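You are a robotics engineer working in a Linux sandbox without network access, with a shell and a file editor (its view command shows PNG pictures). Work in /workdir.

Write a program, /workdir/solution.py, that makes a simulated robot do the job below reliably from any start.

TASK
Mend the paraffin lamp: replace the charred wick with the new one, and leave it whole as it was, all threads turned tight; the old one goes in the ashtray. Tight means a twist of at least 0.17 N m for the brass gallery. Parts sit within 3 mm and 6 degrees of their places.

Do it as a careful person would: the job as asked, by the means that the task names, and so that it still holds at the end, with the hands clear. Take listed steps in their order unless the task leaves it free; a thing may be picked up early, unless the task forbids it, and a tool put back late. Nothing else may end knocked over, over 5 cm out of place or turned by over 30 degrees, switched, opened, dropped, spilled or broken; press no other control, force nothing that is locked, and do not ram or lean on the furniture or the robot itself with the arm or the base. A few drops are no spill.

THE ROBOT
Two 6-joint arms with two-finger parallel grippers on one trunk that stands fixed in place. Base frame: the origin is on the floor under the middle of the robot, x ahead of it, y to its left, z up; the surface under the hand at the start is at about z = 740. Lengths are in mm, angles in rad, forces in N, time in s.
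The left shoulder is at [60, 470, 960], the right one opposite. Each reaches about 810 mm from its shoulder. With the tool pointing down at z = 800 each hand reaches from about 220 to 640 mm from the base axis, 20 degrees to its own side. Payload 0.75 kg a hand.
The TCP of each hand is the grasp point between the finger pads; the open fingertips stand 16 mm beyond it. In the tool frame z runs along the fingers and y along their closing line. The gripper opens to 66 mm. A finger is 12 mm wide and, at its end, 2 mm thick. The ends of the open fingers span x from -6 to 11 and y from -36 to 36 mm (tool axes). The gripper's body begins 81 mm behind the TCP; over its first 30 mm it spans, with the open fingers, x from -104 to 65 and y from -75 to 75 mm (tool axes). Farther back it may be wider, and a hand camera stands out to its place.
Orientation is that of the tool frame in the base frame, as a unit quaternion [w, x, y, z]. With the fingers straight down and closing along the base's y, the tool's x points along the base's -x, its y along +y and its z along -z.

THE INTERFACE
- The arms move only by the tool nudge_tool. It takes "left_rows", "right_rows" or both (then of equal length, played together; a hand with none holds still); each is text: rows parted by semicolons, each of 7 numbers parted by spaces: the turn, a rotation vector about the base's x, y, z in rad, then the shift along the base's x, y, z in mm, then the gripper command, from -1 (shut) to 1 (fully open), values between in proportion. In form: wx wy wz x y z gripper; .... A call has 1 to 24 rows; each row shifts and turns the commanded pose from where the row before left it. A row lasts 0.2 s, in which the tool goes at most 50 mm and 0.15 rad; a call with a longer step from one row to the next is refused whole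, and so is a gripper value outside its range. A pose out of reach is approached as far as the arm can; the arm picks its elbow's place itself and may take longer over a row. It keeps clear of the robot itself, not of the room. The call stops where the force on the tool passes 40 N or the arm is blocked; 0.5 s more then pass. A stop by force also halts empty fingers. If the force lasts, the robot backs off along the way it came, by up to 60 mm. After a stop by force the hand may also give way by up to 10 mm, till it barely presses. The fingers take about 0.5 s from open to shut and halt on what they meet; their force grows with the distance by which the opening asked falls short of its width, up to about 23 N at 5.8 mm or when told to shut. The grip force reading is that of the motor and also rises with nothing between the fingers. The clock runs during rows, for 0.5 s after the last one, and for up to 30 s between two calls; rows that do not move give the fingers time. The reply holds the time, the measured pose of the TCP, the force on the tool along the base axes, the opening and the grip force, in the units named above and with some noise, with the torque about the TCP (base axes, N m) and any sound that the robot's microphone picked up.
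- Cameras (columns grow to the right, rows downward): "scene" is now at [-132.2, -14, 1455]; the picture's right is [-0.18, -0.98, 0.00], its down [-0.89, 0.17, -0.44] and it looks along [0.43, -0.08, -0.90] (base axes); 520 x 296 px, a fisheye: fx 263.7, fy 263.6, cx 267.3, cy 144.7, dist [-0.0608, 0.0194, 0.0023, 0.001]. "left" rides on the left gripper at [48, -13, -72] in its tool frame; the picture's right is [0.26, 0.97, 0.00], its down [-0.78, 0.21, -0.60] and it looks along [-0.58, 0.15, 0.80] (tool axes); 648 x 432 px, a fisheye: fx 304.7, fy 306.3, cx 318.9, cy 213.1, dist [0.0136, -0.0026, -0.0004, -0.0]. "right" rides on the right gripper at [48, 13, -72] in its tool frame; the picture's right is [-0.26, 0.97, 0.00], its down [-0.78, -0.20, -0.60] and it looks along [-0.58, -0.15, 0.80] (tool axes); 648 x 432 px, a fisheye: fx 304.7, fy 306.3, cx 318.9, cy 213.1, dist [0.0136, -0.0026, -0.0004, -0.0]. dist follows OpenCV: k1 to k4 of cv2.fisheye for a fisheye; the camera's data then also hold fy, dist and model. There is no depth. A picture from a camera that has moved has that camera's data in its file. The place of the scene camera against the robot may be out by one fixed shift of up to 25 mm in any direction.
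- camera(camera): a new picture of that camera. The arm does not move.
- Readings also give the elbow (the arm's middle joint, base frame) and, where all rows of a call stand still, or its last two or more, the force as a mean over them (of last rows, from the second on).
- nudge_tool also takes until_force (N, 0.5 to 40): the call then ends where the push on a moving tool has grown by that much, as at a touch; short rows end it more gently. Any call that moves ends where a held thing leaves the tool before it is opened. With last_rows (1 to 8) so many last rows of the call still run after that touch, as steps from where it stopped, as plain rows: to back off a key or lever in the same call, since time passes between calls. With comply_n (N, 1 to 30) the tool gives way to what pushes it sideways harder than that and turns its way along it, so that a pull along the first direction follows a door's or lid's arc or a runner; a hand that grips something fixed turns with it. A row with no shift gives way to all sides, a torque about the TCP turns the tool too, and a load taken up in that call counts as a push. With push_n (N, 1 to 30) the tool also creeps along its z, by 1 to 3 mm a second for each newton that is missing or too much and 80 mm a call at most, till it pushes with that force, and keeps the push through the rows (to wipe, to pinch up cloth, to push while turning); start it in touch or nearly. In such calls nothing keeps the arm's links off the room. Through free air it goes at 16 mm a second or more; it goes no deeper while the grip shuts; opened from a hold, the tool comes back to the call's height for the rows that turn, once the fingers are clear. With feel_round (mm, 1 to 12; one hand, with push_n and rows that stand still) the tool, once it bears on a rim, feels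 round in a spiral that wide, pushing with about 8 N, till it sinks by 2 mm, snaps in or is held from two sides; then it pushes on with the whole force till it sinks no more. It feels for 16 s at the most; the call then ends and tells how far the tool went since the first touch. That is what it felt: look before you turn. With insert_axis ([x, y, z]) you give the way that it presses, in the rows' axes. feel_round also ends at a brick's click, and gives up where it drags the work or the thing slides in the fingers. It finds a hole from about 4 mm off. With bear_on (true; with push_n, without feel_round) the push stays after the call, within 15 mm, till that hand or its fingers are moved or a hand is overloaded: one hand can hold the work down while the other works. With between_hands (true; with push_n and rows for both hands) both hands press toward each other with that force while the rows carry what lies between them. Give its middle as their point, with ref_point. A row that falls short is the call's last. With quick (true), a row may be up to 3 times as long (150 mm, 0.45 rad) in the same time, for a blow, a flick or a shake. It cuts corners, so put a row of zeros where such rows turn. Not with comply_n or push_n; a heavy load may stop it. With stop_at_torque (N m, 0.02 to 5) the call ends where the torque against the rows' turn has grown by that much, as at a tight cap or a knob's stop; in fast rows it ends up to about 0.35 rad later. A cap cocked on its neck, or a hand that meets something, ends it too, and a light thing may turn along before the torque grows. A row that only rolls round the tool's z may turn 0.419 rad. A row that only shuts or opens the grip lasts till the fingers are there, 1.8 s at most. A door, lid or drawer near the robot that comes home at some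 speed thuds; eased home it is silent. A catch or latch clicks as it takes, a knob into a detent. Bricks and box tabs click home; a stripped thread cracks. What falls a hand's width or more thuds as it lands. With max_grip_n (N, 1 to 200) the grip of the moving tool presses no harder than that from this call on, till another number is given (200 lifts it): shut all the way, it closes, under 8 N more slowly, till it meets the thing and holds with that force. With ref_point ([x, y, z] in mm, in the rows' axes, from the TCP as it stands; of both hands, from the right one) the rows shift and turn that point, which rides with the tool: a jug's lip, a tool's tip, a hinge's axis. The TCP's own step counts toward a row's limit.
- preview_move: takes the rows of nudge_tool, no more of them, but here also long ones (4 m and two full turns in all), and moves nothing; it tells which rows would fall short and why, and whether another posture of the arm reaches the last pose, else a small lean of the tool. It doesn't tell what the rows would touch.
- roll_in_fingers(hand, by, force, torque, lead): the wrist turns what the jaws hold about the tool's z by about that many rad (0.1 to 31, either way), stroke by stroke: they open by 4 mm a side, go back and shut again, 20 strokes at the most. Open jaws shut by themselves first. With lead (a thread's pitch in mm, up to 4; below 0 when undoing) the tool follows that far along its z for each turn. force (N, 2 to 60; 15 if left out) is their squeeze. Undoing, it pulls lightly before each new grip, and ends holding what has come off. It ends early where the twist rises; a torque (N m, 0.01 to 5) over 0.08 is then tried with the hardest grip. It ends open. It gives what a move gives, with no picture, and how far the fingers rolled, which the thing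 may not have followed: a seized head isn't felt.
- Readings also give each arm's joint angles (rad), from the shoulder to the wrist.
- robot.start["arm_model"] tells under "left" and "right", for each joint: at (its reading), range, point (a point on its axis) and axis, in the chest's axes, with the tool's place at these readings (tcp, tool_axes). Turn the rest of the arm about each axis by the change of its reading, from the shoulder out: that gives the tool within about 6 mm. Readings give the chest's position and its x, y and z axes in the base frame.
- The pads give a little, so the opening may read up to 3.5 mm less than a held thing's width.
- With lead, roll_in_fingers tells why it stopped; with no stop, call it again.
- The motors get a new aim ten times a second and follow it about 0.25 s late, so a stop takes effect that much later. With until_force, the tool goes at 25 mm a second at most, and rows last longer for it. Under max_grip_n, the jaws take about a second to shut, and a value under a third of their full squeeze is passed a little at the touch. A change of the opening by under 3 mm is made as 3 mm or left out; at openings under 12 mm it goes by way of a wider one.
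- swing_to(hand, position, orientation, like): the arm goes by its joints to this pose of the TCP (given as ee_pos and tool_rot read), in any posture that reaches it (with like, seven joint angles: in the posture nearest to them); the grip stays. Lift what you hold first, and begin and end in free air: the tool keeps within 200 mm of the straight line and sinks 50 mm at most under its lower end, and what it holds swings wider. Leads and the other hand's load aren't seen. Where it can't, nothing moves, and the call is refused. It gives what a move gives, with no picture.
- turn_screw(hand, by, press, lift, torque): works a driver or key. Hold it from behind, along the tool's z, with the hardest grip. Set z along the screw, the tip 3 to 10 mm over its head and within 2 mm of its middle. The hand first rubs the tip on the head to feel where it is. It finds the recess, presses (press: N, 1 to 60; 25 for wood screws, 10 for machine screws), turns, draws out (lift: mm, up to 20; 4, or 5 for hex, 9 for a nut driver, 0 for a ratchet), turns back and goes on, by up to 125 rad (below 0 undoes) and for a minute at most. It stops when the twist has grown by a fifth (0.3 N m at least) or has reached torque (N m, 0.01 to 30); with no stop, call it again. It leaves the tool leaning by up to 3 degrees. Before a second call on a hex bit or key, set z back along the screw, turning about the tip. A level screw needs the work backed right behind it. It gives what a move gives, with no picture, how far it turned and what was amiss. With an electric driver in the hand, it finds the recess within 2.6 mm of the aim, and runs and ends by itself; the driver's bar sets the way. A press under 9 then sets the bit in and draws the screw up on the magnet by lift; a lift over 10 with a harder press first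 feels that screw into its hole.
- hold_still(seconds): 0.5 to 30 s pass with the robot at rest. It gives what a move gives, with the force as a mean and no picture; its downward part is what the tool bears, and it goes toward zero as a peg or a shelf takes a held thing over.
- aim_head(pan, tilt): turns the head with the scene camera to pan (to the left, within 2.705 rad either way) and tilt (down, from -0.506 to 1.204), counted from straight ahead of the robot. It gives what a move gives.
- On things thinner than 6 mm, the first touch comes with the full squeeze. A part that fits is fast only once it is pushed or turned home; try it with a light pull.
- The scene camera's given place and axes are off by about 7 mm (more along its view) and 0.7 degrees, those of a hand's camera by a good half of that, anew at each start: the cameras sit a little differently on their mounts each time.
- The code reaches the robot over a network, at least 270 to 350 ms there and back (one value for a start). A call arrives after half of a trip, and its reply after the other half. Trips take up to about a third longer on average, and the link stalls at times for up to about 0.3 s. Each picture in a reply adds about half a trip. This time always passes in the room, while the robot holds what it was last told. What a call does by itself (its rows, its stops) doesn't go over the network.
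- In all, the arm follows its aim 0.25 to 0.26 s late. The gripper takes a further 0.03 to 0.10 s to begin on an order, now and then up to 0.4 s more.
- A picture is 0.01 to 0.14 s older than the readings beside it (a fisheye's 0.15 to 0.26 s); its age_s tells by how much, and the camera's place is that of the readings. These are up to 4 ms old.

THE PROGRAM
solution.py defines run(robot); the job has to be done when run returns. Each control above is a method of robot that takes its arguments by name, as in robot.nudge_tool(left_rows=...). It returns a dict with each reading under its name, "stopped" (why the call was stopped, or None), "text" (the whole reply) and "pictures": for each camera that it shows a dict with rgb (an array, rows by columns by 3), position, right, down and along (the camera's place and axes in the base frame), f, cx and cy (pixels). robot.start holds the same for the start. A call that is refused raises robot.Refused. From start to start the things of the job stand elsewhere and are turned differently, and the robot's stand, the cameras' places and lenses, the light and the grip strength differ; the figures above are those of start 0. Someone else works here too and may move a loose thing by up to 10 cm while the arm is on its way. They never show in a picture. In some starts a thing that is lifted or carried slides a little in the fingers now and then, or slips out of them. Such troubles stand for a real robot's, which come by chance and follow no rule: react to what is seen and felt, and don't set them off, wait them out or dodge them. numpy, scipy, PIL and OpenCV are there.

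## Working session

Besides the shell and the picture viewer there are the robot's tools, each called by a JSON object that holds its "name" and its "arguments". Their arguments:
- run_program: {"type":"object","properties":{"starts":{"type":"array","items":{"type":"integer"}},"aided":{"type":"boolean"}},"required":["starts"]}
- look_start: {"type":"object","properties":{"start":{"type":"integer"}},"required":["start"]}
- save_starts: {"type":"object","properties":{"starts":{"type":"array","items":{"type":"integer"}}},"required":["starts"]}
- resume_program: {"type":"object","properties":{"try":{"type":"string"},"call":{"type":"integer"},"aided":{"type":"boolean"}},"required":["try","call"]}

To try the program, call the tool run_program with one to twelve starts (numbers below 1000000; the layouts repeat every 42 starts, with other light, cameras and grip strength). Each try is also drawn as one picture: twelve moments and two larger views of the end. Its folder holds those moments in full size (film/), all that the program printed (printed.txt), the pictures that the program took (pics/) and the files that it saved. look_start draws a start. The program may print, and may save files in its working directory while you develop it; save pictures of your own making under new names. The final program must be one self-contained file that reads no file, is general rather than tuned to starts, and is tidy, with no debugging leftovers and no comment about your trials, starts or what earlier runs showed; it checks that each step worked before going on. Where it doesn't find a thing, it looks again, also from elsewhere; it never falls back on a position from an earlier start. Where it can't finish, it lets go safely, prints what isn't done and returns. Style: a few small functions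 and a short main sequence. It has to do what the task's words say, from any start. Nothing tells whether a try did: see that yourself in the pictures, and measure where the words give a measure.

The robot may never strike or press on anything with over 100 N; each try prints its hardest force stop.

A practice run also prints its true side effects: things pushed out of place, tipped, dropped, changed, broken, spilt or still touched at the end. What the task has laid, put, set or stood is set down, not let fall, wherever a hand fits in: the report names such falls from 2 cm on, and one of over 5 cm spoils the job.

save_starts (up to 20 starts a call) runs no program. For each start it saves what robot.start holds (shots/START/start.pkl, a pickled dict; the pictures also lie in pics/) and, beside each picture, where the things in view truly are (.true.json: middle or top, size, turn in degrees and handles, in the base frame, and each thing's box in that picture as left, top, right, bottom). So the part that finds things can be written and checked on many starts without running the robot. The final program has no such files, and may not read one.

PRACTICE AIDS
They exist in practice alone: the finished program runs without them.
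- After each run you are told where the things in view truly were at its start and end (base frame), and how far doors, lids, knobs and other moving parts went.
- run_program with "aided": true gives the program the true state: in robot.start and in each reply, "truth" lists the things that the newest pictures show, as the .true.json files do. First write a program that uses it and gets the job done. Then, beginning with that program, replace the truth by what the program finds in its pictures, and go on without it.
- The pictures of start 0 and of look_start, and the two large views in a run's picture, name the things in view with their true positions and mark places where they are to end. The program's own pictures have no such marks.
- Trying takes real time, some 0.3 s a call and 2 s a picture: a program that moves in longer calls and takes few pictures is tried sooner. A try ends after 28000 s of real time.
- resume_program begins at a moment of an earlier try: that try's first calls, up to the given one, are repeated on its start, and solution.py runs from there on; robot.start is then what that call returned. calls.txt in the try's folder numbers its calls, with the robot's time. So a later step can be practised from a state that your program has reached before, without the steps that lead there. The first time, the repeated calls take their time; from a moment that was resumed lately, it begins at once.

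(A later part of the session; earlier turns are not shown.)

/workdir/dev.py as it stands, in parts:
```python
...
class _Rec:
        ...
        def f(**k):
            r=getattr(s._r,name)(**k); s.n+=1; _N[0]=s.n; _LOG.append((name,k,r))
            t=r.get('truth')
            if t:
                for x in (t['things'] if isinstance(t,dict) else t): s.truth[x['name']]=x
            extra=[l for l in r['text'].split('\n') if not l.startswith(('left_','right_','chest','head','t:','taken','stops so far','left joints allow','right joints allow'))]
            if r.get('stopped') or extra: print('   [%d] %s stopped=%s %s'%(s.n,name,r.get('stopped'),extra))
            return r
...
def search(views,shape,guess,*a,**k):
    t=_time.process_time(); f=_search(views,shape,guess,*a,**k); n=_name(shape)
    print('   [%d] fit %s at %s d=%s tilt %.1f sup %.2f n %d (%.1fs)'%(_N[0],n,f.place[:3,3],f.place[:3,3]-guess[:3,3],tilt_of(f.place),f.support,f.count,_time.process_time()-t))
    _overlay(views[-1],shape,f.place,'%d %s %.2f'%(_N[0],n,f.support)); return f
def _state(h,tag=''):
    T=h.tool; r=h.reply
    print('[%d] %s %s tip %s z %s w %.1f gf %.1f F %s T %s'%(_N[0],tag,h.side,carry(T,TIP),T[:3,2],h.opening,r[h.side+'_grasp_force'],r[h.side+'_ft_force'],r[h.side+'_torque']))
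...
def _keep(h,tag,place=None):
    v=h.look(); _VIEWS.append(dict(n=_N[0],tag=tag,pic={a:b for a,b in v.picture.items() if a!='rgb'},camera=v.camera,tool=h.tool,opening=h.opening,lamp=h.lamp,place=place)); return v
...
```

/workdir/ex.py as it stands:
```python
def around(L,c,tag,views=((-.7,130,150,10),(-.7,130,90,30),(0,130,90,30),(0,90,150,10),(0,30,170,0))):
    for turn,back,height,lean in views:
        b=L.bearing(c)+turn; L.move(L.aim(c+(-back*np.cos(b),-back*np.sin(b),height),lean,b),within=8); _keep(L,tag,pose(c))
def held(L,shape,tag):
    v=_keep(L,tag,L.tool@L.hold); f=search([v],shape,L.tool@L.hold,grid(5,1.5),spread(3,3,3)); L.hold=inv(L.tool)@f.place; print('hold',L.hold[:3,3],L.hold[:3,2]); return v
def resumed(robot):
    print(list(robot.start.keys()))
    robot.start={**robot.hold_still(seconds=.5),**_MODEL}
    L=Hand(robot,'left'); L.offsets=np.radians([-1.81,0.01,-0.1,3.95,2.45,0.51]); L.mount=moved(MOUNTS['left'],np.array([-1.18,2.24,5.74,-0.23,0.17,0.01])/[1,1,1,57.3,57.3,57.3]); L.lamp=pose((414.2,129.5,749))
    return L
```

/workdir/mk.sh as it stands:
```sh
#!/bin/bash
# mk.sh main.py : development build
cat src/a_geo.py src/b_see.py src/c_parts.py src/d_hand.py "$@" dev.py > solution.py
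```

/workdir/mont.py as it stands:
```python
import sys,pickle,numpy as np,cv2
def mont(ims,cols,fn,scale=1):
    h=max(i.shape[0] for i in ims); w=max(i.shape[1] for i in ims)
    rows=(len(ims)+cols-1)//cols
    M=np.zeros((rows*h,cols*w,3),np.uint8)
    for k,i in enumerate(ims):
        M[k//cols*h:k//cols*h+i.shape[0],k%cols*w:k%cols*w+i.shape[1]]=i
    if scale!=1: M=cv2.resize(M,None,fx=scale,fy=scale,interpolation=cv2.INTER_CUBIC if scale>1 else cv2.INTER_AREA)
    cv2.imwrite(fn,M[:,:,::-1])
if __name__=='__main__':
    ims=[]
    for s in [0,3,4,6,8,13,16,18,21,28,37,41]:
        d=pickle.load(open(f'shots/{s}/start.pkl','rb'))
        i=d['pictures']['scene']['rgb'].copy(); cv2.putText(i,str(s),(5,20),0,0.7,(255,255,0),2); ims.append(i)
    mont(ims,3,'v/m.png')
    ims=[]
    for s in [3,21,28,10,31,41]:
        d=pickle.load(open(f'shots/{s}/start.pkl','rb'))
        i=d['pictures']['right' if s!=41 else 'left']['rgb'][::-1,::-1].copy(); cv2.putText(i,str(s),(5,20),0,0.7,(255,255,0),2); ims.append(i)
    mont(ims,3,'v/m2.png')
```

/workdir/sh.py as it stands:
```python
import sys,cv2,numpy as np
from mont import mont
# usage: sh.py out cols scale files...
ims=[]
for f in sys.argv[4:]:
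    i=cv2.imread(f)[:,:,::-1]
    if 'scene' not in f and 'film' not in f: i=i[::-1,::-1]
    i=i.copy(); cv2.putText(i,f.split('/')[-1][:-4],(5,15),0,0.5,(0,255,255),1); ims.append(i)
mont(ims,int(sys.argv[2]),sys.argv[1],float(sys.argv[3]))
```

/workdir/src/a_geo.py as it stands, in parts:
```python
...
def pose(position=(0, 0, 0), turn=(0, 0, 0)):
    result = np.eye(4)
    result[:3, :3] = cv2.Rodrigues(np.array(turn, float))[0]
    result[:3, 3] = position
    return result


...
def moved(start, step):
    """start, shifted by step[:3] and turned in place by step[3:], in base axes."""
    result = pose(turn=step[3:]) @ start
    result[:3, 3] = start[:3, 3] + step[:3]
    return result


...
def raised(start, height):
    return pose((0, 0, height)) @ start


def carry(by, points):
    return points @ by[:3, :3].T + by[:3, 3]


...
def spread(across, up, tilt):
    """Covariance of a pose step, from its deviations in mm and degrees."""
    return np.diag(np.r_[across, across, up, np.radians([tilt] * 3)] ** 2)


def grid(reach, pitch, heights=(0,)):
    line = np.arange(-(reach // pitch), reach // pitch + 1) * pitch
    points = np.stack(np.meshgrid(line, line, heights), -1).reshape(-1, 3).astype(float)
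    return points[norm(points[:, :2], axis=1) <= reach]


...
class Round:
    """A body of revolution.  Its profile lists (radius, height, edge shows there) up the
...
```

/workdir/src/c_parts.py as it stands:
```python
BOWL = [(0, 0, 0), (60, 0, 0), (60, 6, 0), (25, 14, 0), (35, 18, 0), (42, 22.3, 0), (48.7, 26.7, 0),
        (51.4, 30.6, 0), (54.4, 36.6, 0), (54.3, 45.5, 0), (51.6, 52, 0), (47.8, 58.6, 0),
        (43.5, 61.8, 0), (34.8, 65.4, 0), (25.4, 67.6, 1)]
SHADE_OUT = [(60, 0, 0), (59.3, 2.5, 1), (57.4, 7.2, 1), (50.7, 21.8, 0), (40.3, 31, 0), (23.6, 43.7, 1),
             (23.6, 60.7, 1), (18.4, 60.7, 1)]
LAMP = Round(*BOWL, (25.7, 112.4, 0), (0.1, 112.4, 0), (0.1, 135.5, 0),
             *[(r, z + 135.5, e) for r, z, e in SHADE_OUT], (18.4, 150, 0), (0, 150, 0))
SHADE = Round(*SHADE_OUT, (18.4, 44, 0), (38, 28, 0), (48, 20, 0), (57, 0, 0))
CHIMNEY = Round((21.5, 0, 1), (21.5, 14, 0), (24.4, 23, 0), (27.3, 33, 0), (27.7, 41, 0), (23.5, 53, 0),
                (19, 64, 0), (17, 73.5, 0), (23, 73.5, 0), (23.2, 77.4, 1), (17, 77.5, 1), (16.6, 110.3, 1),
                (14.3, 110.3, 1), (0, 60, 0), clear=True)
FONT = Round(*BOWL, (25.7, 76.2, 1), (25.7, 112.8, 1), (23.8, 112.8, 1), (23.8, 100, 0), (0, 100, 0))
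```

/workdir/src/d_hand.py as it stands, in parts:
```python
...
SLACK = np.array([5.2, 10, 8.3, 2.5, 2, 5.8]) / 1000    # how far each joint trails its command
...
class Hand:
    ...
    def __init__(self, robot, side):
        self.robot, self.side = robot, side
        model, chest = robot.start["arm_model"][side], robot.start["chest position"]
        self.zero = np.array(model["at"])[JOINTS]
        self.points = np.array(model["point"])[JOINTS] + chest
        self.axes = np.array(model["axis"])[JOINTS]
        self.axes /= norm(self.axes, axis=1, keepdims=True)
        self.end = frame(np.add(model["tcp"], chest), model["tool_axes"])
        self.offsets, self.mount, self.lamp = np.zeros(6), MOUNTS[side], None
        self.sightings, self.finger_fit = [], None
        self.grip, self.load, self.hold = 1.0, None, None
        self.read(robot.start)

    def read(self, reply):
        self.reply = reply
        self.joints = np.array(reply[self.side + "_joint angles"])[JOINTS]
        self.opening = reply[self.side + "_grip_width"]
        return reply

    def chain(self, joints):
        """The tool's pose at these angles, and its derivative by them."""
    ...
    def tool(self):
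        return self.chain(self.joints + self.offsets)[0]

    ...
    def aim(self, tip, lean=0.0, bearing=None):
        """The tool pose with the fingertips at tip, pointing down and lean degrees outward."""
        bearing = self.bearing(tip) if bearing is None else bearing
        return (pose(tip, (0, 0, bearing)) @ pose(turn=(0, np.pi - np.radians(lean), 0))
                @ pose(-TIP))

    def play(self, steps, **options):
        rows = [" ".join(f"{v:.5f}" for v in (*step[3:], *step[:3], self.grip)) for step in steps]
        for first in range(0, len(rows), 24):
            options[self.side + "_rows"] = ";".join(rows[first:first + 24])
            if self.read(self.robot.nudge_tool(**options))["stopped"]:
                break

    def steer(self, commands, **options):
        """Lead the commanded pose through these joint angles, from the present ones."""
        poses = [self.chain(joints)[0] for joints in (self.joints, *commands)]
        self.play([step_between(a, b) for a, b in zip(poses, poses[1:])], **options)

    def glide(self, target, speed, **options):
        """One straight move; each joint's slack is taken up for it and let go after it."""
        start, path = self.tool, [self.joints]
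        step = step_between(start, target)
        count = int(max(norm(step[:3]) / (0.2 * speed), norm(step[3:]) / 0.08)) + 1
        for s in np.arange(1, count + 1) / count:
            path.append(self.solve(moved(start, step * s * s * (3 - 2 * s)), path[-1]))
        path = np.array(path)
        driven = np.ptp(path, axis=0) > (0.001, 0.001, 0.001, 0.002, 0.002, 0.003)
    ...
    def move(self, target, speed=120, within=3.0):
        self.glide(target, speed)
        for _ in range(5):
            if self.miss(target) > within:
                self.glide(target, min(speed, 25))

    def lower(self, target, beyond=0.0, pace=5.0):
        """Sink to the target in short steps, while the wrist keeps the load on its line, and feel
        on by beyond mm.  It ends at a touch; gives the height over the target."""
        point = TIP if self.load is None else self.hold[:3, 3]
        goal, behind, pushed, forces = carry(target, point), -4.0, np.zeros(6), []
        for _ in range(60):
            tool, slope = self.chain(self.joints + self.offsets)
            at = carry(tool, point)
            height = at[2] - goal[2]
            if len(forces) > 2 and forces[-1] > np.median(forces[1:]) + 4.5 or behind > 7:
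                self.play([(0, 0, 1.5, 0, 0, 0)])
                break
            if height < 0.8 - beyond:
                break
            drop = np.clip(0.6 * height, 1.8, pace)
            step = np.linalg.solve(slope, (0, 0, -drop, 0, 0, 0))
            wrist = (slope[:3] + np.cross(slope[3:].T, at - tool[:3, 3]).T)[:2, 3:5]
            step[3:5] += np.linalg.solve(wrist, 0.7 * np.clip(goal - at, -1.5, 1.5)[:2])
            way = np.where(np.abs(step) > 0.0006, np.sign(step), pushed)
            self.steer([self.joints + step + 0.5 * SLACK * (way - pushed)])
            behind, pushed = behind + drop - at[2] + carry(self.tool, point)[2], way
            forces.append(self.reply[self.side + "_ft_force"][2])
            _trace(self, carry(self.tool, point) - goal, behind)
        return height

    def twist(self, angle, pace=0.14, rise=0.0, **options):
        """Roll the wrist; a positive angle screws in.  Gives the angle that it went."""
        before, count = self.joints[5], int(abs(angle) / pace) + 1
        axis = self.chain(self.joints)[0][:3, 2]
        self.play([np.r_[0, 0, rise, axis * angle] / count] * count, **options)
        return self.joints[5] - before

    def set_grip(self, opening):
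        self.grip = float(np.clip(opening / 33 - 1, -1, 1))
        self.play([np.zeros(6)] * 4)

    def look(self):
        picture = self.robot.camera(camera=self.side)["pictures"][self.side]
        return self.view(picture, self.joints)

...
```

{"name": "run_program", "arguments": {"starts": [0,5], "aided": true}}

```text
start 0: the program ran to its end; ended at 55 s after 28 calls; force stops 0; side effects: none; picture: runs/011_start0/film.png
truly, at the start (base frame, mm): wick middle [300.0, 82.0, 769.0], turned 95.0 degrees; glass chimney middle [420.0, 130.0, 903.0], turned -90.0 degrees; opal shade middle [420.0, 130.0, 915.0], turned -90.0 degrees; brass gallery middle [420.0, 130.0, 843.0], turned -90.0 degrees; dish top [330.0, -130.0, 753.0], turned -90.0 degrees; ashtray middle [330.0, -130.0, 758.0], turned -90.0 degrees; lamp font middle [420.0, 130.0, 795.0], turned -90.0 degrees; lamp board middle [400.0, 130.0, 756.0], turned -90.0 degrees
truly, at the end (base frame, mm): wick middle [300.0, 82.0, 769.0], turned 95.0 degrees; glass chimney middle [420.0, 130.0, 903.0], turned -90.0 degrees; opal shade middle [420.0, 130.0, 915.0], turned -90.0 degrees; brass gallery middle [420.0, 130.0, 843.0], turned -90.0 degrees; dish top [330.0, -130.0, 753.0], turned -90.0 degrees; lamp font middle [420.0, 130.0, 795.0], turned -90.0 degrees; ashtray middle [330.0, -130.0, 758.0], turned -90.0 degrees; lamp board middle [400.0, 130.0, 756.0], turned -90.0 degrees
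cmd z [   8.11  -17.29 -999.82]
left [ 0.13 -0.24  1.91  0.02  1.48 -0.01] [ -11.84  -15.41 -999.81]
   [    0.     0.     0.     0.     2. -1497.] [-0.47  0.08  0.01] [-0.04, 0.07, 0.11]
   [  0.   0.  -1.   0.   0. -21.] [ 0.23 -0.03  0.3 ] [0.01, 0.04, -0.12]
   [   0.    0.   -1.    0.   -2. 1484.] [ 0.65 -0.01  0.29] [-0.01, 0.09, -0.12]
   [-1.  0. -1.  0.  0.  4.] [0.27 0.25 0.3 ] [-0.03, -0.08, 0.12]
cmd z [   -0.68    -1.88 -1000.  ]
right [ 0.13 -0.24  1.89  0.02  1.5  -0.02] [ -14.37   21.4  -999.67]
   [  17.   -2.    0.  -37.  -10. 1524.] [ 2.06 -2.19  0.52] [-0.01, 0.02, 0.12]
   [ 5. -2.  1. -6. -3. 16.] [0.16 0.25 0.24] [-0.07, -0.09, -0.1]
   [    1.     8.    -9.    -7.    25. -1481.] [-2.09 -1.32  0.48] [0.08, -0.12, -0.08]
   [ 1.  3. -4. -2. -1. -5.] [1.34 0.06 0.32] [-0.04, 0.12, 0.09]
[417.4, 132.7, 990.7] [-0.011, 0.379, 0.925, 0.004]
left [ 0.76  0.51  1.07  0.    1.59 -0.02] [ -19.37   18.35 -999.64]
   [    0.     2.    -5.    -2.     0. -1491.] [ 1.01 -0.38  0.49] [0.02, 0.0, 0.09]
   [  0.   4.  -7.   0.   2. -21.] [ 0.83 -0.78  0.1 ] [0.1, -0.05, -0.11]
   [   0.    5.   -9.   -2.   -1. 1483.] [ 1.92 -1.16  0.18] [-0.03, 0.11, -0.15]
   [ 0.  5. -9. -2. -3. 12.] [ 2.15 -1.47  0.18] [-0.04, 0.08, 0.11]
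[417.6, -132.4, 990.7] [-0.013, -0.382, 0.924, -0.004]
right [ 0.76  0.51  1.07  0.    1.59 -0.03] [ -21.61  -20.22 -999.56]
   [   0.    0.   -2.    0.   -7. 1487.] [1.21 1.24 0.56] [-0.04, 0.08, 0.05]
   [ 0.  0. -2.  0. -5. 11.] [1.02 0.96 0.56] [0.03, -0.08, -0.09]
   [    0.     0.    -2.    -2.    -4. -1489.] [1.17 0.64 0.57] [0.1, -0.03, -0.08]
   [ 0.  0. -2. -2. -5. -9.] [1.3  0.67 0.56] [-0.02, 0.13, 0.1]
real time 48 cpu 1

start 5: the program ran to its end; ended at 54 s after 28 calls; force stops 0; side effects: none; picture: runs/011_start5/film.png
truly, at the start (base frame, mm): wick middle [269.0, -44.0, 769.0], turned -33.0 degrees; glass chimney middle [420.0, 130.0, 903.0], turned -90.0 degrees; opal shade middle [420.0, 130.0, 915.0], turned -90.0 degrees; brass gallery middle [420.0, 130.0, 843.0], turned -90.0 degrees; dish top [330.0, -130.0, 753.0], turned -90.0 degrees; ashtray middle [330.0, -130.0, 758.0], turned -90.0 degrees; lamp font middle [420.0, 130.0, 795.0], turned -90.0 degrees; lamp board middle [400.0, 130.0, 756.0], turned -90.0 degrees
truly, at the end (base frame, mm): wick middle [269.0, -44.0, 769.0], turned -33.0 degrees; glass chimney middle [420.0, 130.0, 903.0], turned -90.0 degrees; opal shade middle [420.0, 130.0, 915.0], turned -90.0 degrees; brass gallery middle [420.0, 130.0, 843.0], turned -90.0 degrees; dish top [330.0, -130.0, 753.0], turned -90.0 degrees; lamp font middle [420.0, 130.0, 795.0], turned -90.0 degrees; ashtray middle [330.0, -130.0, 758.0], turned -90.0 degrees; lamp board middle [400.0, 130.0, 756.0], turned -90.0 degrees
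cmd z [  11.93  -13.2  -999.84]
left [ 0.13 -0.24  1.92  0.01  1.48 -0.01] [  -8.14  -10.88 -999.91]
   [    0.     0.     0.     0.     1. -1496.] [-0.27  0.01  0.  ] [0.11, 0.1, 0.1]
   [  0.   2.  -2.  -2.   0. -17.] [0.66 0.31 0.02] [0.0, 0.11, -0.1]
   [   0.    2.   -2.    0.    0. 1489.] [ 0.59 -0.01  0.03] [-0.05, 0.07, -0.15]
   [ 1.  2. -2. -3. -2. 14.] [1.04 0.18 0.02] [-0.02, -0.1, 0.19]
cmd z [    2.59     1.19 -1000.  ]
right [ 0.13 -0.25  1.89  0.02  1.5  -0.02] [  -4.45   22.52 -999.74]
   [  17.    0.    0.  -28.  -11. 1515.] [ 2.19 -0.53 -0.04] [0.01, 0.06, 0.1]
   [ 8.  0.  1. -6. -2.  9.] [ 0.    1.08 -0.32] [-0.08, 0.02, -0.12]
   [    8.    21.   -14.    -7.    31. -1487.] [-1.55  0.75 -1.7 ] [0.05, -0.08, -0.1]
   [ 7. 12. -6. -2. -2. -9.] [ 2.46  1.93 -1.64] [-0.05, -0.08, 0.12]
[417.5, 132.8, 990.1] [-0.013, 0.379, 0.925, 0.004]
left [ 0.76  0.51  1.08  0.    1.59 -0.02] [ -21.43   17.55 -999.62]
   [    0.     0.    -2.    -4.    -2. -1494.] [1.07 0.05 0.58] [-0.08, -0.01, 0.14]
   [  0.   4.  -9.  -4.  -4. -15.] [ 2.54 -1.3   0.67] [-0.01, -0.06, -0.1]
   [   0.    5.   -9.   -2.    0. 1480.] [ 1.74 -1.    0.19] [0.08, -0.02, -0.09]
   [ 0.  5. -9. -2. -6.  6.] [ 2.58 -1.89  0.16] [-0.07, 0.01, 0.14]
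[417.6, -133.1, 990.7] [-0.012, -0.383, 0.923, -0.006]
right [ 0.76  0.5   1.08 -0.    1.59 -0.03] [ -16.56  -19.76 -999.67]
   [   0.    4.   -5.    1.    0. 1492.] [ 0.69  0.82 -0.49] [0.05, -0.03, 0.06]
   [ 0.  4. -5.  1.  1. 14.] [ 0.55  0.79 -0.49] [0.13, -0.03, -0.11]
   [    0.     4.    -5.     0.     0. -1486.] [ 0.73  0.78 -0.49] [0.09, -0.04, -0.1]
   [ 0.  4. -5.  1. -4. -9.] [ 1.27  1.47 -0.51] [-0.07, 0.06, 0.12]
real time 46 cpu 1
```

```bash
cd /workdir; cat runs/011*/printed.txt
```

```text
cmd z [   8.11  -17.29 -999.82]
left [ 0.13 -0.24  1.91  0.02  1.48 -0.01] [ -11.84  -15.41 -999.81]
   [    0.     0.     0.     0.     2. -1497.] [-0.47  0.08  0.01] [-0.04, 0.07, 0.11]
   [  0.   0.  -1.   0.   0. -21.] [ 0.23 -0.03  0.3 ] [0.01, 0.04, -0.12]
   [   0.    0.   -1.    0.   -2. 1484.] [ 0.65 -0.01  0.29] [-0.01, 0.09, -0.12]
   [-1.  0. -1.  0.  0.  4.] [0.27 0.25 0.3 ] [-0.03, -0.08, 0.12]
cmd z [   -0.68    -1.88 -1000.  ]
right [ 0.13 -0.24  1.89  0.02  1.5  -0.02] [ -14.37   21.4  -999.67]
   [  17.   -2.    0.  -37.  -10. 1524.] [ 2.06 -2.19  0.52] [-0.01, 0.02, 0.12]
   [ 5. -2.  1. -6. -3. 16.] [0.16 0.25 0.24] [-0.07, -0.09, -0.1]
   [    1.     8.    -9.    -7.    25. -1481.] [-2.09 -1.32  0.48] [0.08, -0.12, -0.08]
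   [ 1.  3. -4. -2. -1. -5.] [1.34 0.06 0.32] [-0.04, 0.12, 0.09]
[417.4, 132.7, 990.7] [-0.011, 0.379, 0.925, 0.004]
left [ 0.76  0.51  1.07  0.    1.59 -0.02] [ -19.37   18.35 -999.64]
   [    0.     2.    -5.    -2.     0. -1491.] [ 1.01 -0.38  0.49] [0.02, 0.0, 0.09]
   [  0.   4.  -7.   0.   2. -21.] [ 0.83 -0.78  0.1 ] [0.1, -0.05, -0.11]
   [   0.    5.   -9.   -2.   -1. 1483.] [ 1.92 -1.16  0.18] [-0.03, 0.11, -0.15]
   [ 0.  5. -9. -2. -3. 12.] [ 2.15 -1.47  0.18] [-0.04, 0.08, 0.11]
[417.6, -132.4, 990.7] [-0.013, -0.382, 0.924, -0.004]
right [ 0.76  0.51  1.07  0.    1.59 -0.03] [ -21.61  -20.22 -999.56]
   [   0.    0.   -2.    0.   -7. 1487.] [1.21 1.24 0.56] [-0.04, 0.08, 0.05]
   [ 0.  0. -2.  0. -5. 11.] [1.02 0.96 0.56] [0.03, -0.08, -0.09]
   [    0.     0.    -2.    -2.    -4. -1489.] [1.17 0.64 0.57] [0.1, -0.03, -0.08]
   [ 0.  0. -2. -2. -5. -9.] [1.3  0.67 0.56] [-0.02, 0.13, 0.1]
real time 48 cpu 1
cmd z [  11.93  -13.2  -999.84]
left [ 0.13 -0.24  1.92  0.01  1.48 -0.01] [  -8.14  -10.88 -999.91]
   [    0.     0.     0.     0.     1. -1496.] [-0.27  0.01  0.  ] [0.11, 0.1, 0.1]
   [  0.   2.  -2.  -2.   0. -17.] [0.66 0.31 0.02] [0.0, 0.11, -0.1]
   [   0.    2.   -2.    0.    0. 1489.] [ 0.59 -0.01  0.03] [-0.05, 0.07, -0.15]
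   [ 1.  2. -2. -3. -2. 14.] [1.04 0.18 0.02] [-0.02, -0.1, 0.19]
cmd z [    2.59     1.19 -1000.  ]
right [ 0.13 -0.25  1.89  0.02  1.5  -0.02] [  -4.45   22.52 -999.74]
   [  17.    0.    0.  -28.  -11. 1515.] [ 2.19 -0.53 -0.04] [0.01, 0.06, 0.1]
   [ 8.  0.  1. -6. -2.  9.] [ 0.    1.08 -0.32] [-0.08, 0.02, -0.12]
   [    8.    21.   -14.    -7.    31. -1487.] [-1.55  0.75 -1.7 ] [0.05, -0.08, -0.1]
   [ 7. 12. -6. -2. -2. -9.] [ 2.46  1.93 -1.64] [-0.05, -0.08, 0.12]
[417.5, 132.8, 990.1] [-0.013, 0.379, 0.925, 0.004]
left [ 0.76  0.51  1.08  0.    1.59 -0.02] [ -21.43   17.55 -999.62]
   [    0.     0.    -2.    -4.    -2. -1494.] [1.07 0.05 0.58] [-0.08, -0.01, 0.14]
   [  0.   4.  -9.  -4.  -4. -15.] [ 2.54 -1.3   0.67] [-0.01, -0.06, -0.1]
   [   0.    5.   -9.   -2.    0. 1480.] [ 1.74 -1.    0.19] [0.08, -0.02, -0.09]
   [ 0.  5. -9. -2. -6.  6.] [ 2.58 -1.89  0.16] [-0.07, 0.01, 0.14]
[417.6, -133.1, 990.7] [-0.012, -0.383, 0.923, -0.006]
right [ 0.76  0.5   1.08 -0.    1.59 -0.03] [ -16.56  -19.76 -999.67]
   [   0.    4.   -5.    1.    0. 1492.] [ 0.69  0.82 -0.49] [0.05, -0.03, 0.06]
   [ 0.  4. -5.  1.  1. 14.] [ 0.55  0.79 -0.49] [0.13, -0.03, -0.11]
   [    0.     4.    -5.     0.     0. -1486.] [ 0.73  0.78 -0.49] [0.09, -0.04, -0.1]
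   [ 0.  4. -5.  1. -4. -9.] [ 1.27  1.47 -0.51] [-0.07, 0.06, 0.12]
real time 46 cpu 1
```

```bash
cd /workdir; python3 - <<'E'
s=open('src/d_hand.py').read()
s=s.replace('''        self.read(robot.start)
''','''        self.read(robot.start)
        self.command = self.chain(self.joints)[0]
''')
a=s.index('    def play('); b=s.index('    def steer(')
s=s[:a]+'''    def play(self, steps, **options):
        """Send the steps as rows; tells whether all of them ran."""
        rows = [" ".join(f"{v:.5f}" for v in (*step[3:], *step[:3], self.grip)) for step in steps]
        for step in steps:
            self.command = moved(self.command, step)
        for first in range(0, len(rows), 24):
            options[self.side + "_rows"] = ";".join(rows[first:first + 24])
            if self.read(self.robot.nudge_tool(**options))["stopped"]:
                self.command = self.chain(self.joints)[0]
                return False
        return True

    def anchor(self):
        """In free air: make the robot's commanded pose exactly the one that is kept here."""
        turn = Rotation.from_matrix(self.command[:3, :3]).as_quat()
        self.read(self.robot.swing_to(hand=self.side, position=self.command[:3, 3].tolist(),
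                                      orientation=np.roll(turn, 1).tolist(),
                                      like=self.reply[self.side + "_joint angles"]))

'''+s[b:]
a=s.index('    def twist('); b=s.index('    def set_grip(')
s=s[:a]+'''    def twist(self, angle, pace=0.3, rise=0.0, **options):
        """Roll the wrist; a positive angle screws in.  Tells whether it went all the way."""
        count = int(abs(angle) / pace) + 1
        return self.play([np.r_[0, 0, rise, self.command[:3, 2] * angle] / count] * count, **options)

'''+s[b:]
s=s.replace('''        return height

''','''        self.steer([self.joints - (0.8, 0.8, 0.8, 0, 0, 0) * SLACK * pushed])
        return height

''')
open('src/d_hand.py','w').write(s)
E
cat >> ex.py <<'E'
def tr(robot,*names):
    for n in names:
        t=robot.truth.get(n)
        if t: print('      truth',n,t['centre'],t['yaw'],t['tilt'],t['foot_top_z'])
E
cat > e6.py <<'E'
def run(robot):
    L=resumed(robot); c=L.lamp[:3,3]
    T=L.aim(c+(0,0,98))@pose((3,0,0))
    L.anchor(); L.move(raised(T,35),within=8); L.twist(2.5); T=T@pose(turn=(0,0,2.5)); _state(L)
    v=L.look(); f=search([v],FONT,L.lamp,grid(6,1.5),spread(3,1,.3)); c=f.place[:3,3]; T[:2,3]=c[:2]
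    L.lower(T); _state(L); print(L.joints, L.tool[:3,3]-c)
    for i in range(4):
        if i: L.twist(5); _state(L,'back'); print(L.joints, L.tool[:3,3]-c)
        L.set_grip(0); _state(L,'shut')
        for a in ((-.3,-.7,-4) if i==0 else (-5,)):
            L.twist(a,.06 if a>-1 else .3,rise=-a*.4); _state(L,'turn %.2f'%a); print('    ',L.tool[:3,3]-c)
            _keep(L,'gal'); tr(robot,'brass gallery','lamp font')
        z=L.tool[2,3]
        L.play([(0,0,2.5,0,0,0)]*3); _state(L,'pull')
        if L.tool[2,3]>z+2.5: break
        L.play([(0,0,-2.5,0,0,0)]*3); _state(L,'unpull')
        L.set_grip(66)
    _keep(L,'gal'); tr(robot,'brass gallery','lamp font')
E
./mk.sh model0.py ex.py e6.py
```

```text
(no output)
```

{"name": "resume_program", "arguments": {"try": "runs/009_start0", "call": 92, "aided": true}}

```text
start 0: the program ran to its end; ended at 256 s after 47 calls; force stops 0; side effects: none; picture: runs/012_start0/film.png
truly, at the start (base frame, mm): wick middle [300.0, 82.0, 769.0], turned 95.0 degrees; glass chimney middle [420.0, 130.0, 903.0], turned -90.0 degrees; opal shade middle [420.0, 130.0, 915.0], turned -90.0 degrees; brass gallery middle [420.0, 130.0, 843.0], turned -90.0 degrees; dish top [330.0, -130.0, 753.0], turned -90.0 degrees; ashtray middle [330.0, -130.0, 758.0], turned -90.0 degrees; lamp font middle [420.0, 130.0, 795.0], turned -90.0 degrees; lamp board middle [400.0, 130.0, 756.0], turned -90.0 degrees
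truly, at the end (base frame, mm): wick middle [300.0, 82.0, 769.0], turned 95.0 degrees; burner cone middle [420.0, 130.0, 854.0], turned -90.0 degrees; glass chimney middle [485.0, 417.0, 804.0], turned -53.0 degrees; opal shade middle [361.0, 458.0, 779.0], turned -44.0 degrees; brass gallery middle [420.0, 130.0, 847.0], turned -34.0 degrees; charred wick middle [420.0, 130.0, 840.0], turned -90.0 degrees; dish top [330.0, -130.0, 753.0], turned -90.0 degrees; lamp font middle [420.0, 130.0, 795.0], turned -90.0 degrees; lamp board middle [400.0, 130.0, 756.0], turned -90.0 degrees; ashtray middle [330.0, -130.0, 758.0], turned -90.0 degrees; lamp leaflet middle [702.0, 14.0, 873.0], turned -95.0 degrees
0.43  -0.19 114.82]
[27] shut left tip [417.9  128.87 849.38] z [ 0.01 -0.   -1.  ] w 51.0 gf 22.9 F [0.6, -0.5, 2.7] T [0.39, 0.11, 0.05]
[28] turn -5.00 left tip [414.71 126.43 850.34] z [ 0. -0. -1.] w 51.0 gf 23.1 F [-1.5, 2.1, 2.0] T [-0.08, 0.14, -0.13]
     [ -0.87   0.28 116.08]
      truth brass gallery [420.0, 130.0, 846.0] 115.0 0 [828.0, 865.0]
      truth lamp font [420.0, 130.0, 795.0] -90.0 0 [749.0, 841.0]
[30] pull left tip [415.05 126.12 850.9 ] z [ 0.01 -0.   -1.  ] w 51.0 gf 23.0 F [-1.0, 1.4, -7.1] T [-0.19, -0.24, -0.24]
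[31] unpull left tip [415.21 125.97 850.91] z [ 0.01 -0.   -1.  ] w 51.0 gf 22.9 F [-0.1, -0.8, 0.9] T [0.19, 0.35, -0.19]
[33] back left tip [418.38 128.47 850.38] z [ 0.01 -0.01 -1.  ] w 66.1 gf 0.1 F [-1.9, 1.7, -0.3] T [-0.09, 0.05, 0.18]
[ 0.8   0.57  1.39 -0.07  1.13 -2.49] [  0.18  -0.27 116.09]
[34] shut left tip [417.89 129.18 850.36] z [ 0.01 -0.   -1.  ] w 49.6 gf 22.6 F [0.1, -0.1, 2.2] T [0.27, 0.07, 0.17]
[35] turn -5.00 left tip [415.3  125.75 852.45] z [ 0.01 -0.   -1.  ] w 49.6 gf 22.9 F [-1.1, 0.6, 0.6] T [0.07, 0.14, -0.08]
     [ -0.35  -0.39 118.18]
      truth brass gallery [420.0, 130.0, 848.0] 40.0 1 [829.0, 867.0]
      truth lamp font [420.0, 130.0, 795.0] -90.0 0 [749.0, 841.0]
[37] pull left tip [415.17 125.89 852.99] z [ 0.01 -0.   -1.  ] w 49.6 gf 23.2 F [-0.2, 0.3, -6.0] T [-0.22, -0.15, -0.1]
[38] unpull left tip [415.48 125.59 853.  ] z [ 0.01 -0.   -1.  ] w 49.6 gf 23.0 F [-0.1, -0.1, 0.3] T [0.11, 0.11, -0.12]
[40] back left tip [418.66 127.78 853.03] z [ 0.01 -0.01 -1.  ] w 65.5 gf 0.1 F [-0.4, 0.3, -0.2] T [0.02, 0.05, 0.17]
[ 0.8   0.57  1.38 -0.07  1.13 -2.49] [  0.45  -0.95 118.74]
[41] shut left tip [419.23 128.97 853.02] z [ 0.01 -0.   -1.  ] w 51.0 gf 23.3 F [-0.5, -1.3, 0.8] T [-0.07, 0.07, 0.17]
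[42] turn -5.00 left tip [415.76 125.29 853.01] z [ 0.01 -0.   -1.  ] w 51.0 gf 22.3 F [-3.1, 2.3, -0.5] T [-0.04, 0.06, -0.13]
     [  0.1   -0.82 118.74]
      truth brass gallery [420.0, 130.0, 848.0] -34.0 1 [829.0, 867.0]
      truth lamp font [420.0, 130.0, 795.0] -90.0 0 [749.0, 841.0]
[44] pull left tip [414.2  126.27 854.37] z [ 0.  0. -1.] w 51.0 gf 22.7 F [-0.6, 1.2, -5.9] T [-0.12, -0.19, -0.12]
[45] unpull left tip [415.59 124.92 854.4 ] z [ 0.01 -0.   -1.  ] w 51.0 gf 23.3 F [1.4, -2.1, 0.9] T [0.12, 0.13, -0.07]
      truth brass gallery [420.0, 130.0, 847.0] -34.0 0 [829.0, 866.0]
      truth lamp font [420.0, 130.0, 795.0] -90.0 0 [749.0, 841.0]
real time 156 cpu 2
```

```bash
cd /workdir; cat runs/012*/printed.txt | cut -c1-200
```

```text
['stopped', 'text', 't', 'left_ee_pos', 'left_tool_rot', 'left_ft_force', 'left_torque', 'left_grip_width', 'left_grasp_force', 'left_joint angles', 'left_elbow', 'right_ee_pos', 'right_tool_rot', 'ri
[5]  left tip [416.99 128.68 879.02] z [-0.  0. -1.] w 66.1 gf 0.0 F [3.0, -3.1, -1.8] T [-0.08, -0.1, 0.11]
   [6] fit FONT at [415.06 129.15 749.76] d=[ 0.86 -0.35  0.76] tilt 0.3 sup 0.66 n 515 (0.6s)
      [7] lower [-0.32 -0.25 30.61] -0.4 [4.0, -4.0, 1.9]
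      [8] lower [ 0.16 -0.71 28.07] 2.0 [1.8, -2.7, 3.4]
      [9] lower [-0.37 -0.2  24.67] 3.6 [2.1, -1.1, 3.3]
      [10] lower [-0.16 -0.42 18.56] 2.5 [0.1, -1.2, 3.9]
      [11] lower [-0.11 -0.46 14.36] 3.3 [-0.2, -1.3, 3.7]
      [12] lower [0.   0.81 9.85] 3.8 [1.0, -2.2, 3.5]
      [13] lower [0.51 0.86 4.32] 3.3 [0.5, -1.5, 3.3]
      [14] lower [-0.08  0.87  0.18] 1.7 [1.7, -1.9, 2.7]
[15]  left tip [417.99 129.06 847.18] z [ 0.01 -0.01 -1.  ] w 66.1 gf 0.0 F [1.6, -0.1, 0.3] T [0.12, 0.07, 0.0]
[ 0.8   0.58  1.4  -0.07  1.12 -2.5 ] [ -0.2    0.35 112.89]
[16] shut left tip [417.99 129.06 847.18] z [ 0.01 -0.01 -1.  ] w 50.7 gf 23.4 F [-2.0, 3.8, -0.1] T [-0.19, -0.02, 0.0]
[17] turn -0.30 left tip [417.09 130.04 847.01] z [ 0.01 -0.   -1.  ] w 49.8 gf 21.2 F [0.0, 0.9, 1.4] T [-0.01, -0.02, -0.4]
     [ -1.02   0.44 112.73]
      truth brass gallery [420.0, 130.0, 843.0] -80.0 0 [825.0, 862.0]
      truth lamp font [420.0, 130.0, 795.0] -90.0 0 [749.0, 841.0]
[19] turn -0.70 left tip [416.22 131.66 847.98] z [ 0.01 -0.   -1.  ] w 49.8 gf 21.0 F [1.0, -1.2, 1.8] T [0.46, 0.29, -0.16]
     [ -0.9    0.27 113.72]
      truth brass gallery [420.0, 130.0, 844.0] -40.0 0 [825.0, 862.0]
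      truth lamp font [420.0, 130.0, 795.0] -90.0 0 [749.0, 841.0]
[21] turn -4.00 left tip [414.91 126.8  849.08] z [ 0.01 -0.   -1.  ] w 49.6 gf 20.5 F [-0.4, 0.8, 2.6] T [0.06, 0.1, -0.18]
     [ -0.68   0.62 114.82]
      truth brass gallery [420.0, 130.0, 845.0] -171.0 0 [827.0, 863.0]
      truth lamp font [420.0, 130.0, 795.0] -90.0 0 [749.0, 841.0]
[23] pull left tip [414.85 126.87 849.35] z [ 0.  0. -1.] w 49.6 gf 21.1 F [-3.7, 4.6, -8.4] T [-0.16, -0.45, -0.13]
[24] unpull left tip [414.85 126.87 849.35] z [ 0.  0. -1.] w 49.6 gf 20.9 F [1.3, -1.4, 2.0] T [0.22, 0.2, -0.12]
[26] back left tip [417.7  128.54 849.1 ] z [ 0.01 -0.   -1.  ] w 65.5 gf 0.0 F [-2.4, 1.3, 0.6] T [0.15, -0.02, 0.1]
[ 0.8   0.58  1.39 -0.07  1.13 -2.5 ] [ -0.43  -0.19 114.82]
[27] shut left tip [417.9  128.87 849.38] z [ 0.01 -0.   -1.  ] w 51.0 gf 22.9 F [0.6, -0.5, 2.7] T [0.39, 0.11, 0.05]
[28] turn -5.00 left tip [414.71 126.43 850.34] z [ 0. -0. -1.] w 51.0 gf 23.1 F [-1.5, 2.1, 2.0] T [-0.08, 0.14, -0.13]
     [ -0.87   0.28 116.08]
      truth brass gallery [420.0, 130.0, 846.0] 115.0 0 [828.0, 865.0]
      truth lamp font [420.0, 130.0, 795.0] -90.0 0 [749.0, 841.0]
[30] pull left tip [415.05 126.12 850.9 ] z [ 0.01 -0.   -1.  ] w 51.0 gf 23.0 F [-1.0, 1.4, -7.1] T [-0.19, -0.24, -0.24]
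[31] unpull left tip [415.21 125.97 850.91] z [ 0.01 -0.   -1.  ] w 51.0 gf 22.9 F [-0.1, -0.8, 0.9] T [0.19, 0.35, -0.19]
[33] back left tip [418.38 128.47 850.38] z [ 0.01 -0.01 -1.  ] w 66.1 gf 0.1 F [-1.9, 1.7, -0.3] T [-0.09, 0.05, 0.18]
[ 0.8   0.57  1.39 -0.07  1.13 -2.49] [  0.18  -0.27 116.09]
[34] shut left tip [417.89 129.18 850.36] z [ 0.01 -0.   -1.  ] w 49.6 gf 22.6 F [0.1, -0.1, 2.2] T [0.27, 0.07, 0.17]
[35] turn -5.00 left tip [415.3  125.75 852.45] z [ 0.01 -0.   -1.  ] w 49.6 gf 22.9 F [-1.1, 0.6, 0.6] T [0.07, 0.14, -0.08]
     [ -0.35  -0.39 118.18]
      truth brass gallery [420.0, 130.0, 848.0] 40.0 1 [829.0, 867.0]
      truth lamp font [420.0, 130.0, 795.0] -90.0 0 [749.0, 841.0]
[37] pull left tip [415.17 125.89 852.99] z [ 0.01 -0.   -1.  ] w 49.6 gf 23.2 F [-0.2, 0.3, -6.0] T [-0.22, -0.15, -0.1]
[38] unpull left tip [415.48 125.59 853.  ] z [ 0.01 -0.   -1.  ] w 49.6 gf 23.0 F [-0.1, -0.1, 0.3] T [0.11, 0.11, -0.12]
[40] back left tip [418.66 127.78 853.03] z [ 0.01 -0.01 -1.  ] w 65.5 gf 0.1 F [-0.4, 0.3, -0.2] T [0.02, 0.05, 0.17]
[ 0.8   0.57  1.38 -0.07  1.13 -2.49] [  0.45  -0.95 118.74]
[41] shut left tip [419.23 128.97 853.02] z [ 0.01 -0.   -1.  ] w 51.0 gf 23.3 F [-0.5, -1.3, 0.8] T [-0.07, 0.07, 0.17]
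[42] turn -5.00 left tip [415.76 125.29 853.01] z [ 0.01 -0.   -1.  ] w 51.0 gf 22.3 F [-3.1, 2.3, -0.5] T [-0.04, 0.06, -0.13]
     [  0.1   -0.82 118.74]
      truth brass gallery [420.0, 130.0, 848.0] -34.0 1 [829.0, 867.0]
      truth lamp font [420.0, 130.0, 795.0] -90.0 0 [749.0, 841.0]
[44] pull left tip [414.2  126.27 854.37] z [ 0.  0. -1.] w 51.0 gf 22.7 F [-0.6, 1.2, -5.9] T [-0.12, -0.19, -0.12]
[45] unpull left tip [415.59 124.92 854.4 ] z [ 0.01 -0.   -1.  ] w 51.0 gf 23.3 F [1.4, -2.1, 0.9] T [0.12, 0.13, -0.07]
      truth brass gallery [420.0, 130.0, 847.0] -34.0 0 [829.0, 866.0]
      truth lamp font [420.0, 130.0, 795.0] -90.0 0 [749.0, 841.0]
real time 156 cpu 2
```

```bash
cd /workdir; tail -3 runs/012_start0/calls.txt; cat >> src/c_parts.py <<'E'
GALLERY = Round((25.7, 0, 1), (25.7, 36.6, 1), (23.8, 36.6, 1), (23.8, 23, 1), (20, 23, 1), (20, 15, 0), (23, 0, 0))
E
cat > e8.py <<'E'
def run(robot):
    L=resumed(robot); L.grip=-1; c=np.array([415,129.2,749]); L.load=GALLERY; L.hold=inv(L.tool)@pose(c+(0,0,80.3))
    z=L.tool[2,3]; L.glide(raised(L.tool,8),20); _state(L,'rise %.1f'%(L.tool[2,3]-z))
    L.glide(raised(L.tool,50),40); _state(L)
    L.twist(-L.joints[5]*-1); _state(L); print(L.joints); held(L,GALLERY,'heldgal'); tr(robot,'brass gallery','lamp font','burner cone')
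    P=pose(c+(-70,200,0)); T=L.aim(P[:3,3]+(0,0,18))@pose((3,0,0))
    L.move(raised(T,140),within=8); L.move(raised(T,25),within=8); held(L,GALLERY,'heldgal')
    T=pose(P[:3,3]-carry(T,L.hold[:3,3]))@T
    print(L.lower(T,6)); L.set_grip(66); L.load=None; L.glide(raised(T,70),60); _keep(L,'parkedgal',P); tr(robot,'brass gallery')
    around(L,P[:3,3],'parkedgal',((0,60,70,0),(0,70,40,20)))
    L.move(raised(L.tool,130),within=8)
    around(L,c,'cone',((-.7,110,130,10),(-.7,110,85,30),(0,100,85,30),(0,60,140,10),(0,0,150,0)))
E
./mk.sh model0.py ex.py e8.py
```

```text
137 253.2 s nudge_tool
138 255.0 s nudge_tool
139 255.3 s camera
```

{"name": "resume_program", "arguments": {"try": "runs/012_start0", "call": 139, "aided": true}}

```text
start 0: the program ran to its end; ended at 311 s after 34 calls; force stops 0; side effects: none; picture: runs/013_start0/film.png
truly, at the start (base frame, mm): wick middle [300.0, 82.0, 769.0], turned 95.0 degrees; glass chimney middle [420.0, 130.0, 903.0], turned -90.0 degrees; opal shade middle [420.0, 130.0, 915.0], turned -90.0 degrees; brass gallery middle [420.0, 130.0, 843.0], turned -90.0 degrees; dish top [330.0, -130.0, 753.0], turned -90.0 degrees; ashtray middle [330.0, -130.0, 758.0], turned -90.0 degrees; lamp font middle [420.0, 130.0, 795.0], turned -90.0 degrees; lamp board middle [400.0, 130.0, 756.0], turned -90.0 degrees
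truly, at the end (base frame, mm): wick middle [300.0, 82.0, 769.0], turned 95.0 degrees; burner cone middle [420.0, 130.0, 854.0], turned -90.0 degrees; glass chimney middle [485.0, 417.0, 804.0], turned -53.0 degrees; opal shade middle [332.0, 448.0, 779.0], turned -44.0 degrees; brass gallery middle [352.0, 330.0, 767.0], turned -159.0 degrees; charred wick middle [420.0, 130.0, 840.0], turned -90.0 degrees; dish top [330.0, -130.0, 753.0], turned -90.0 degrees; lamp font middle [420.0, 130.0, 795.0], turned -90.0 degrees; lamp board middle [400.0, 130.0, 756.0], turned -90.0 degrees; lamp leaflet middle [702.0, 14.0, 873.0], turned -95.0 degrees; ashtray middle [330.0, -130.0, 758.0], turned -90.0 degrees
['stopped', 'text', 't', 'left_ee_pos', 'left_tool_rot', 'left_ft_force', 'left_torque', 'left_grip_width', 'left_grasp_force', 'left_joint angles', 'left_elbow', 'right_ee_pos', 'right_tool_rot', 'right_ft_force', 'right_torque', 'right_grip_width', 'right_grasp_force', 'right_joint angles', 'right_elbow', 'chest position', 'chest axes', 'head pan, tilt', 'stops so far', 'taken', 'truth', 'pictures', 'arm_model']
[2] rise 1.9 left tip [414.76 124.35 856.83] z [ 0. -0. -1.] w 50.7 gf 23.6 F [3.7, -4.1, -3.3] T [0.04, -0.08, -0.13]
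[3]  left tip [414.7  124.42 908.04] z [ 0.  0. -1.] w 50.7 gf 23.2 F [2.4, -2.4, -2.2] T [0.07, -0.05, -0.1]
[4]  left tip [411.17 130.26 912.81] z [-0.02  0.01 -1.  ] w 50.7 gf 23.0 F [-6.3, 6.0, -0.8] T [-0.01, 0.13, 0.19]
[ 0.8   0.53  1.25 -0.06  1.35  0.01]
   [5] fit GALLERY at [414.9  126.52 887.93] d=[-1.31 -0.77  0.81] tilt 0.8 sup 0.49 n 746 (0.4s)
hold [-2.83 -0.01 40.26] [ 0.01 -0.01 -1.  ]
      truth brass gallery [422.0, 127.0, 906.0] -175.0 1 [887.0, 924.0]
      truth lamp font [420.0, 130.0, 795.0] -90.0 0 [749.0, 841.0]
      truth burner cone [420.0, 130.0, 854.0] -90.0 0 [841.0, 868.0]
   [8] fit GALLERY at [345.68 327.89 769.17] d=[ 0.18  0.08 -0.02] tilt 0.7 sup 0.51 n 752 (0.4s)
hold [-2.96  0.14 40.28] [ 0.01 -0.02 -1.  ]
      [9] lower [ 0.68 -0.3  16.67] -2.5 [0.9, 0.0, 3.3]
      [10] lower [ 1.65 -0.26 12.04] -2.1 [2.3, 0.3, 4.3]
      [11] lower [ 0.22 -1.01  7.13] -2.0 [0.5, -1.4, 3.6]
      [12] lower [ 0.06 -0.9   1.52] -3.4 [1.3, -1.2, 2.9]
      [13] lower [ 0.27 -0.06  0.53] -2.6 [2.6, -1.3, 5.0]
      [14] lower [-0.1   0.28  0.18] -1.1 [-2.6, 1.6, 10.4]
0.18210566550806107
      truth brass gallery [352.0, 330.0, 767.0] -159.0 0 [749.0, 786.0]
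real time 74 cpu 2
```

```bash
cd /workdir; cat runs/013*/printed.txt | cut -c1-200; ls runs/013*/pics | grep png; python3 sh.py v/a.png 3 0.8 runs/013*/pics/*left.png
```

```text
['stopped', 'text', 't', 'left_ee_pos', 'left_tool_rot', 'left_ft_force', 'left_torque', 'left_grip_width', 'left_grasp_force', 'left_joint angles', 'left_elbow', 'right_ee_pos', 'right_tool_rot', 'ri
[2] rise 1.9 left tip [414.76 124.35 856.83] z [ 0. -0. -1.] w 50.7 gf 23.6 F [3.7, -4.1, -3.3] T [0.04, -0.08, -0.13]
[3]  left tip [414.7  124.42 908.04] z [ 0.  0. -1.] w 50.7 gf 23.2 F [2.4, -2.4, -2.2] T [0.07, -0.05, -0.1]
[4]  left tip [411.17 130.26 912.81] z [-0.02  0.01 -1.  ] w 50.7 gf 23.0 F [-6.3, 6.0, -0.8] T [-0.01, 0.13, 0.19]
[ 0.8   0.53  1.25 -0.06  1.35  0.01]
   [5] fit GALLERY at [414.9  126.52 887.93] d=[-1.31 -0.77  0.81] tilt 0.8 sup 0.49 n 746 (0.4s)
hold [-2.83 -0.01 40.26] [ 0.01 -0.01 -1.  ]
      truth brass gallery [422.0, 127.0, 906.0] -175.0 1 [887.0, 924.0]
      truth lamp font [420.0, 130.0, 795.0] -90.0 0 [749.0, 841.0]
      truth burner cone [420.0, 130.0, 854.0] -90.0 0 [841.0, 868.0]
   [8] fit GALLERY at [345.68 327.89 769.17] d=[ 0.18  0.08 -0.02] tilt 0.7 sup 0.51 n 752 (0.4s)
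hold [-2.96  0.14 40.28] [ 0.01 -0.02 -1.  ]
      [9] lower [ 0.68 -0.3  16.67] -2.5 [0.9, 0.0, 3.3]
      [10] lower [ 1.65 -0.26 12.04] -2.1 [2.3, 0.3, 4.3]
      [11] lower [ 0.22 -1.01  7.13] -2.0 [0.5, -1.4, 3.6]
      [12] lower [ 0.06 -0.9   1.52] -3.4 [1.3, -1.2, 2.9]
      [13] lower [ 0.27 -0.06  0.53] -2.6 [2.6, -1.3, 5.0]
      [14] lower [-0.1   0.28  0.18] -1.1 [-2.6, 1.6, 10.4]
0.18210566550806107
      truth brass gallery [352.0, 330.0, 767.0] -159.0 0 [749.0, 786.0]
real time 74 cpu 2
170_left.png
176_left.png
180_left.png
191_left.png
194_left.png
196_left.png
199_left.png
201_left.png
204_left.png
206_left.png
208_left.png
```

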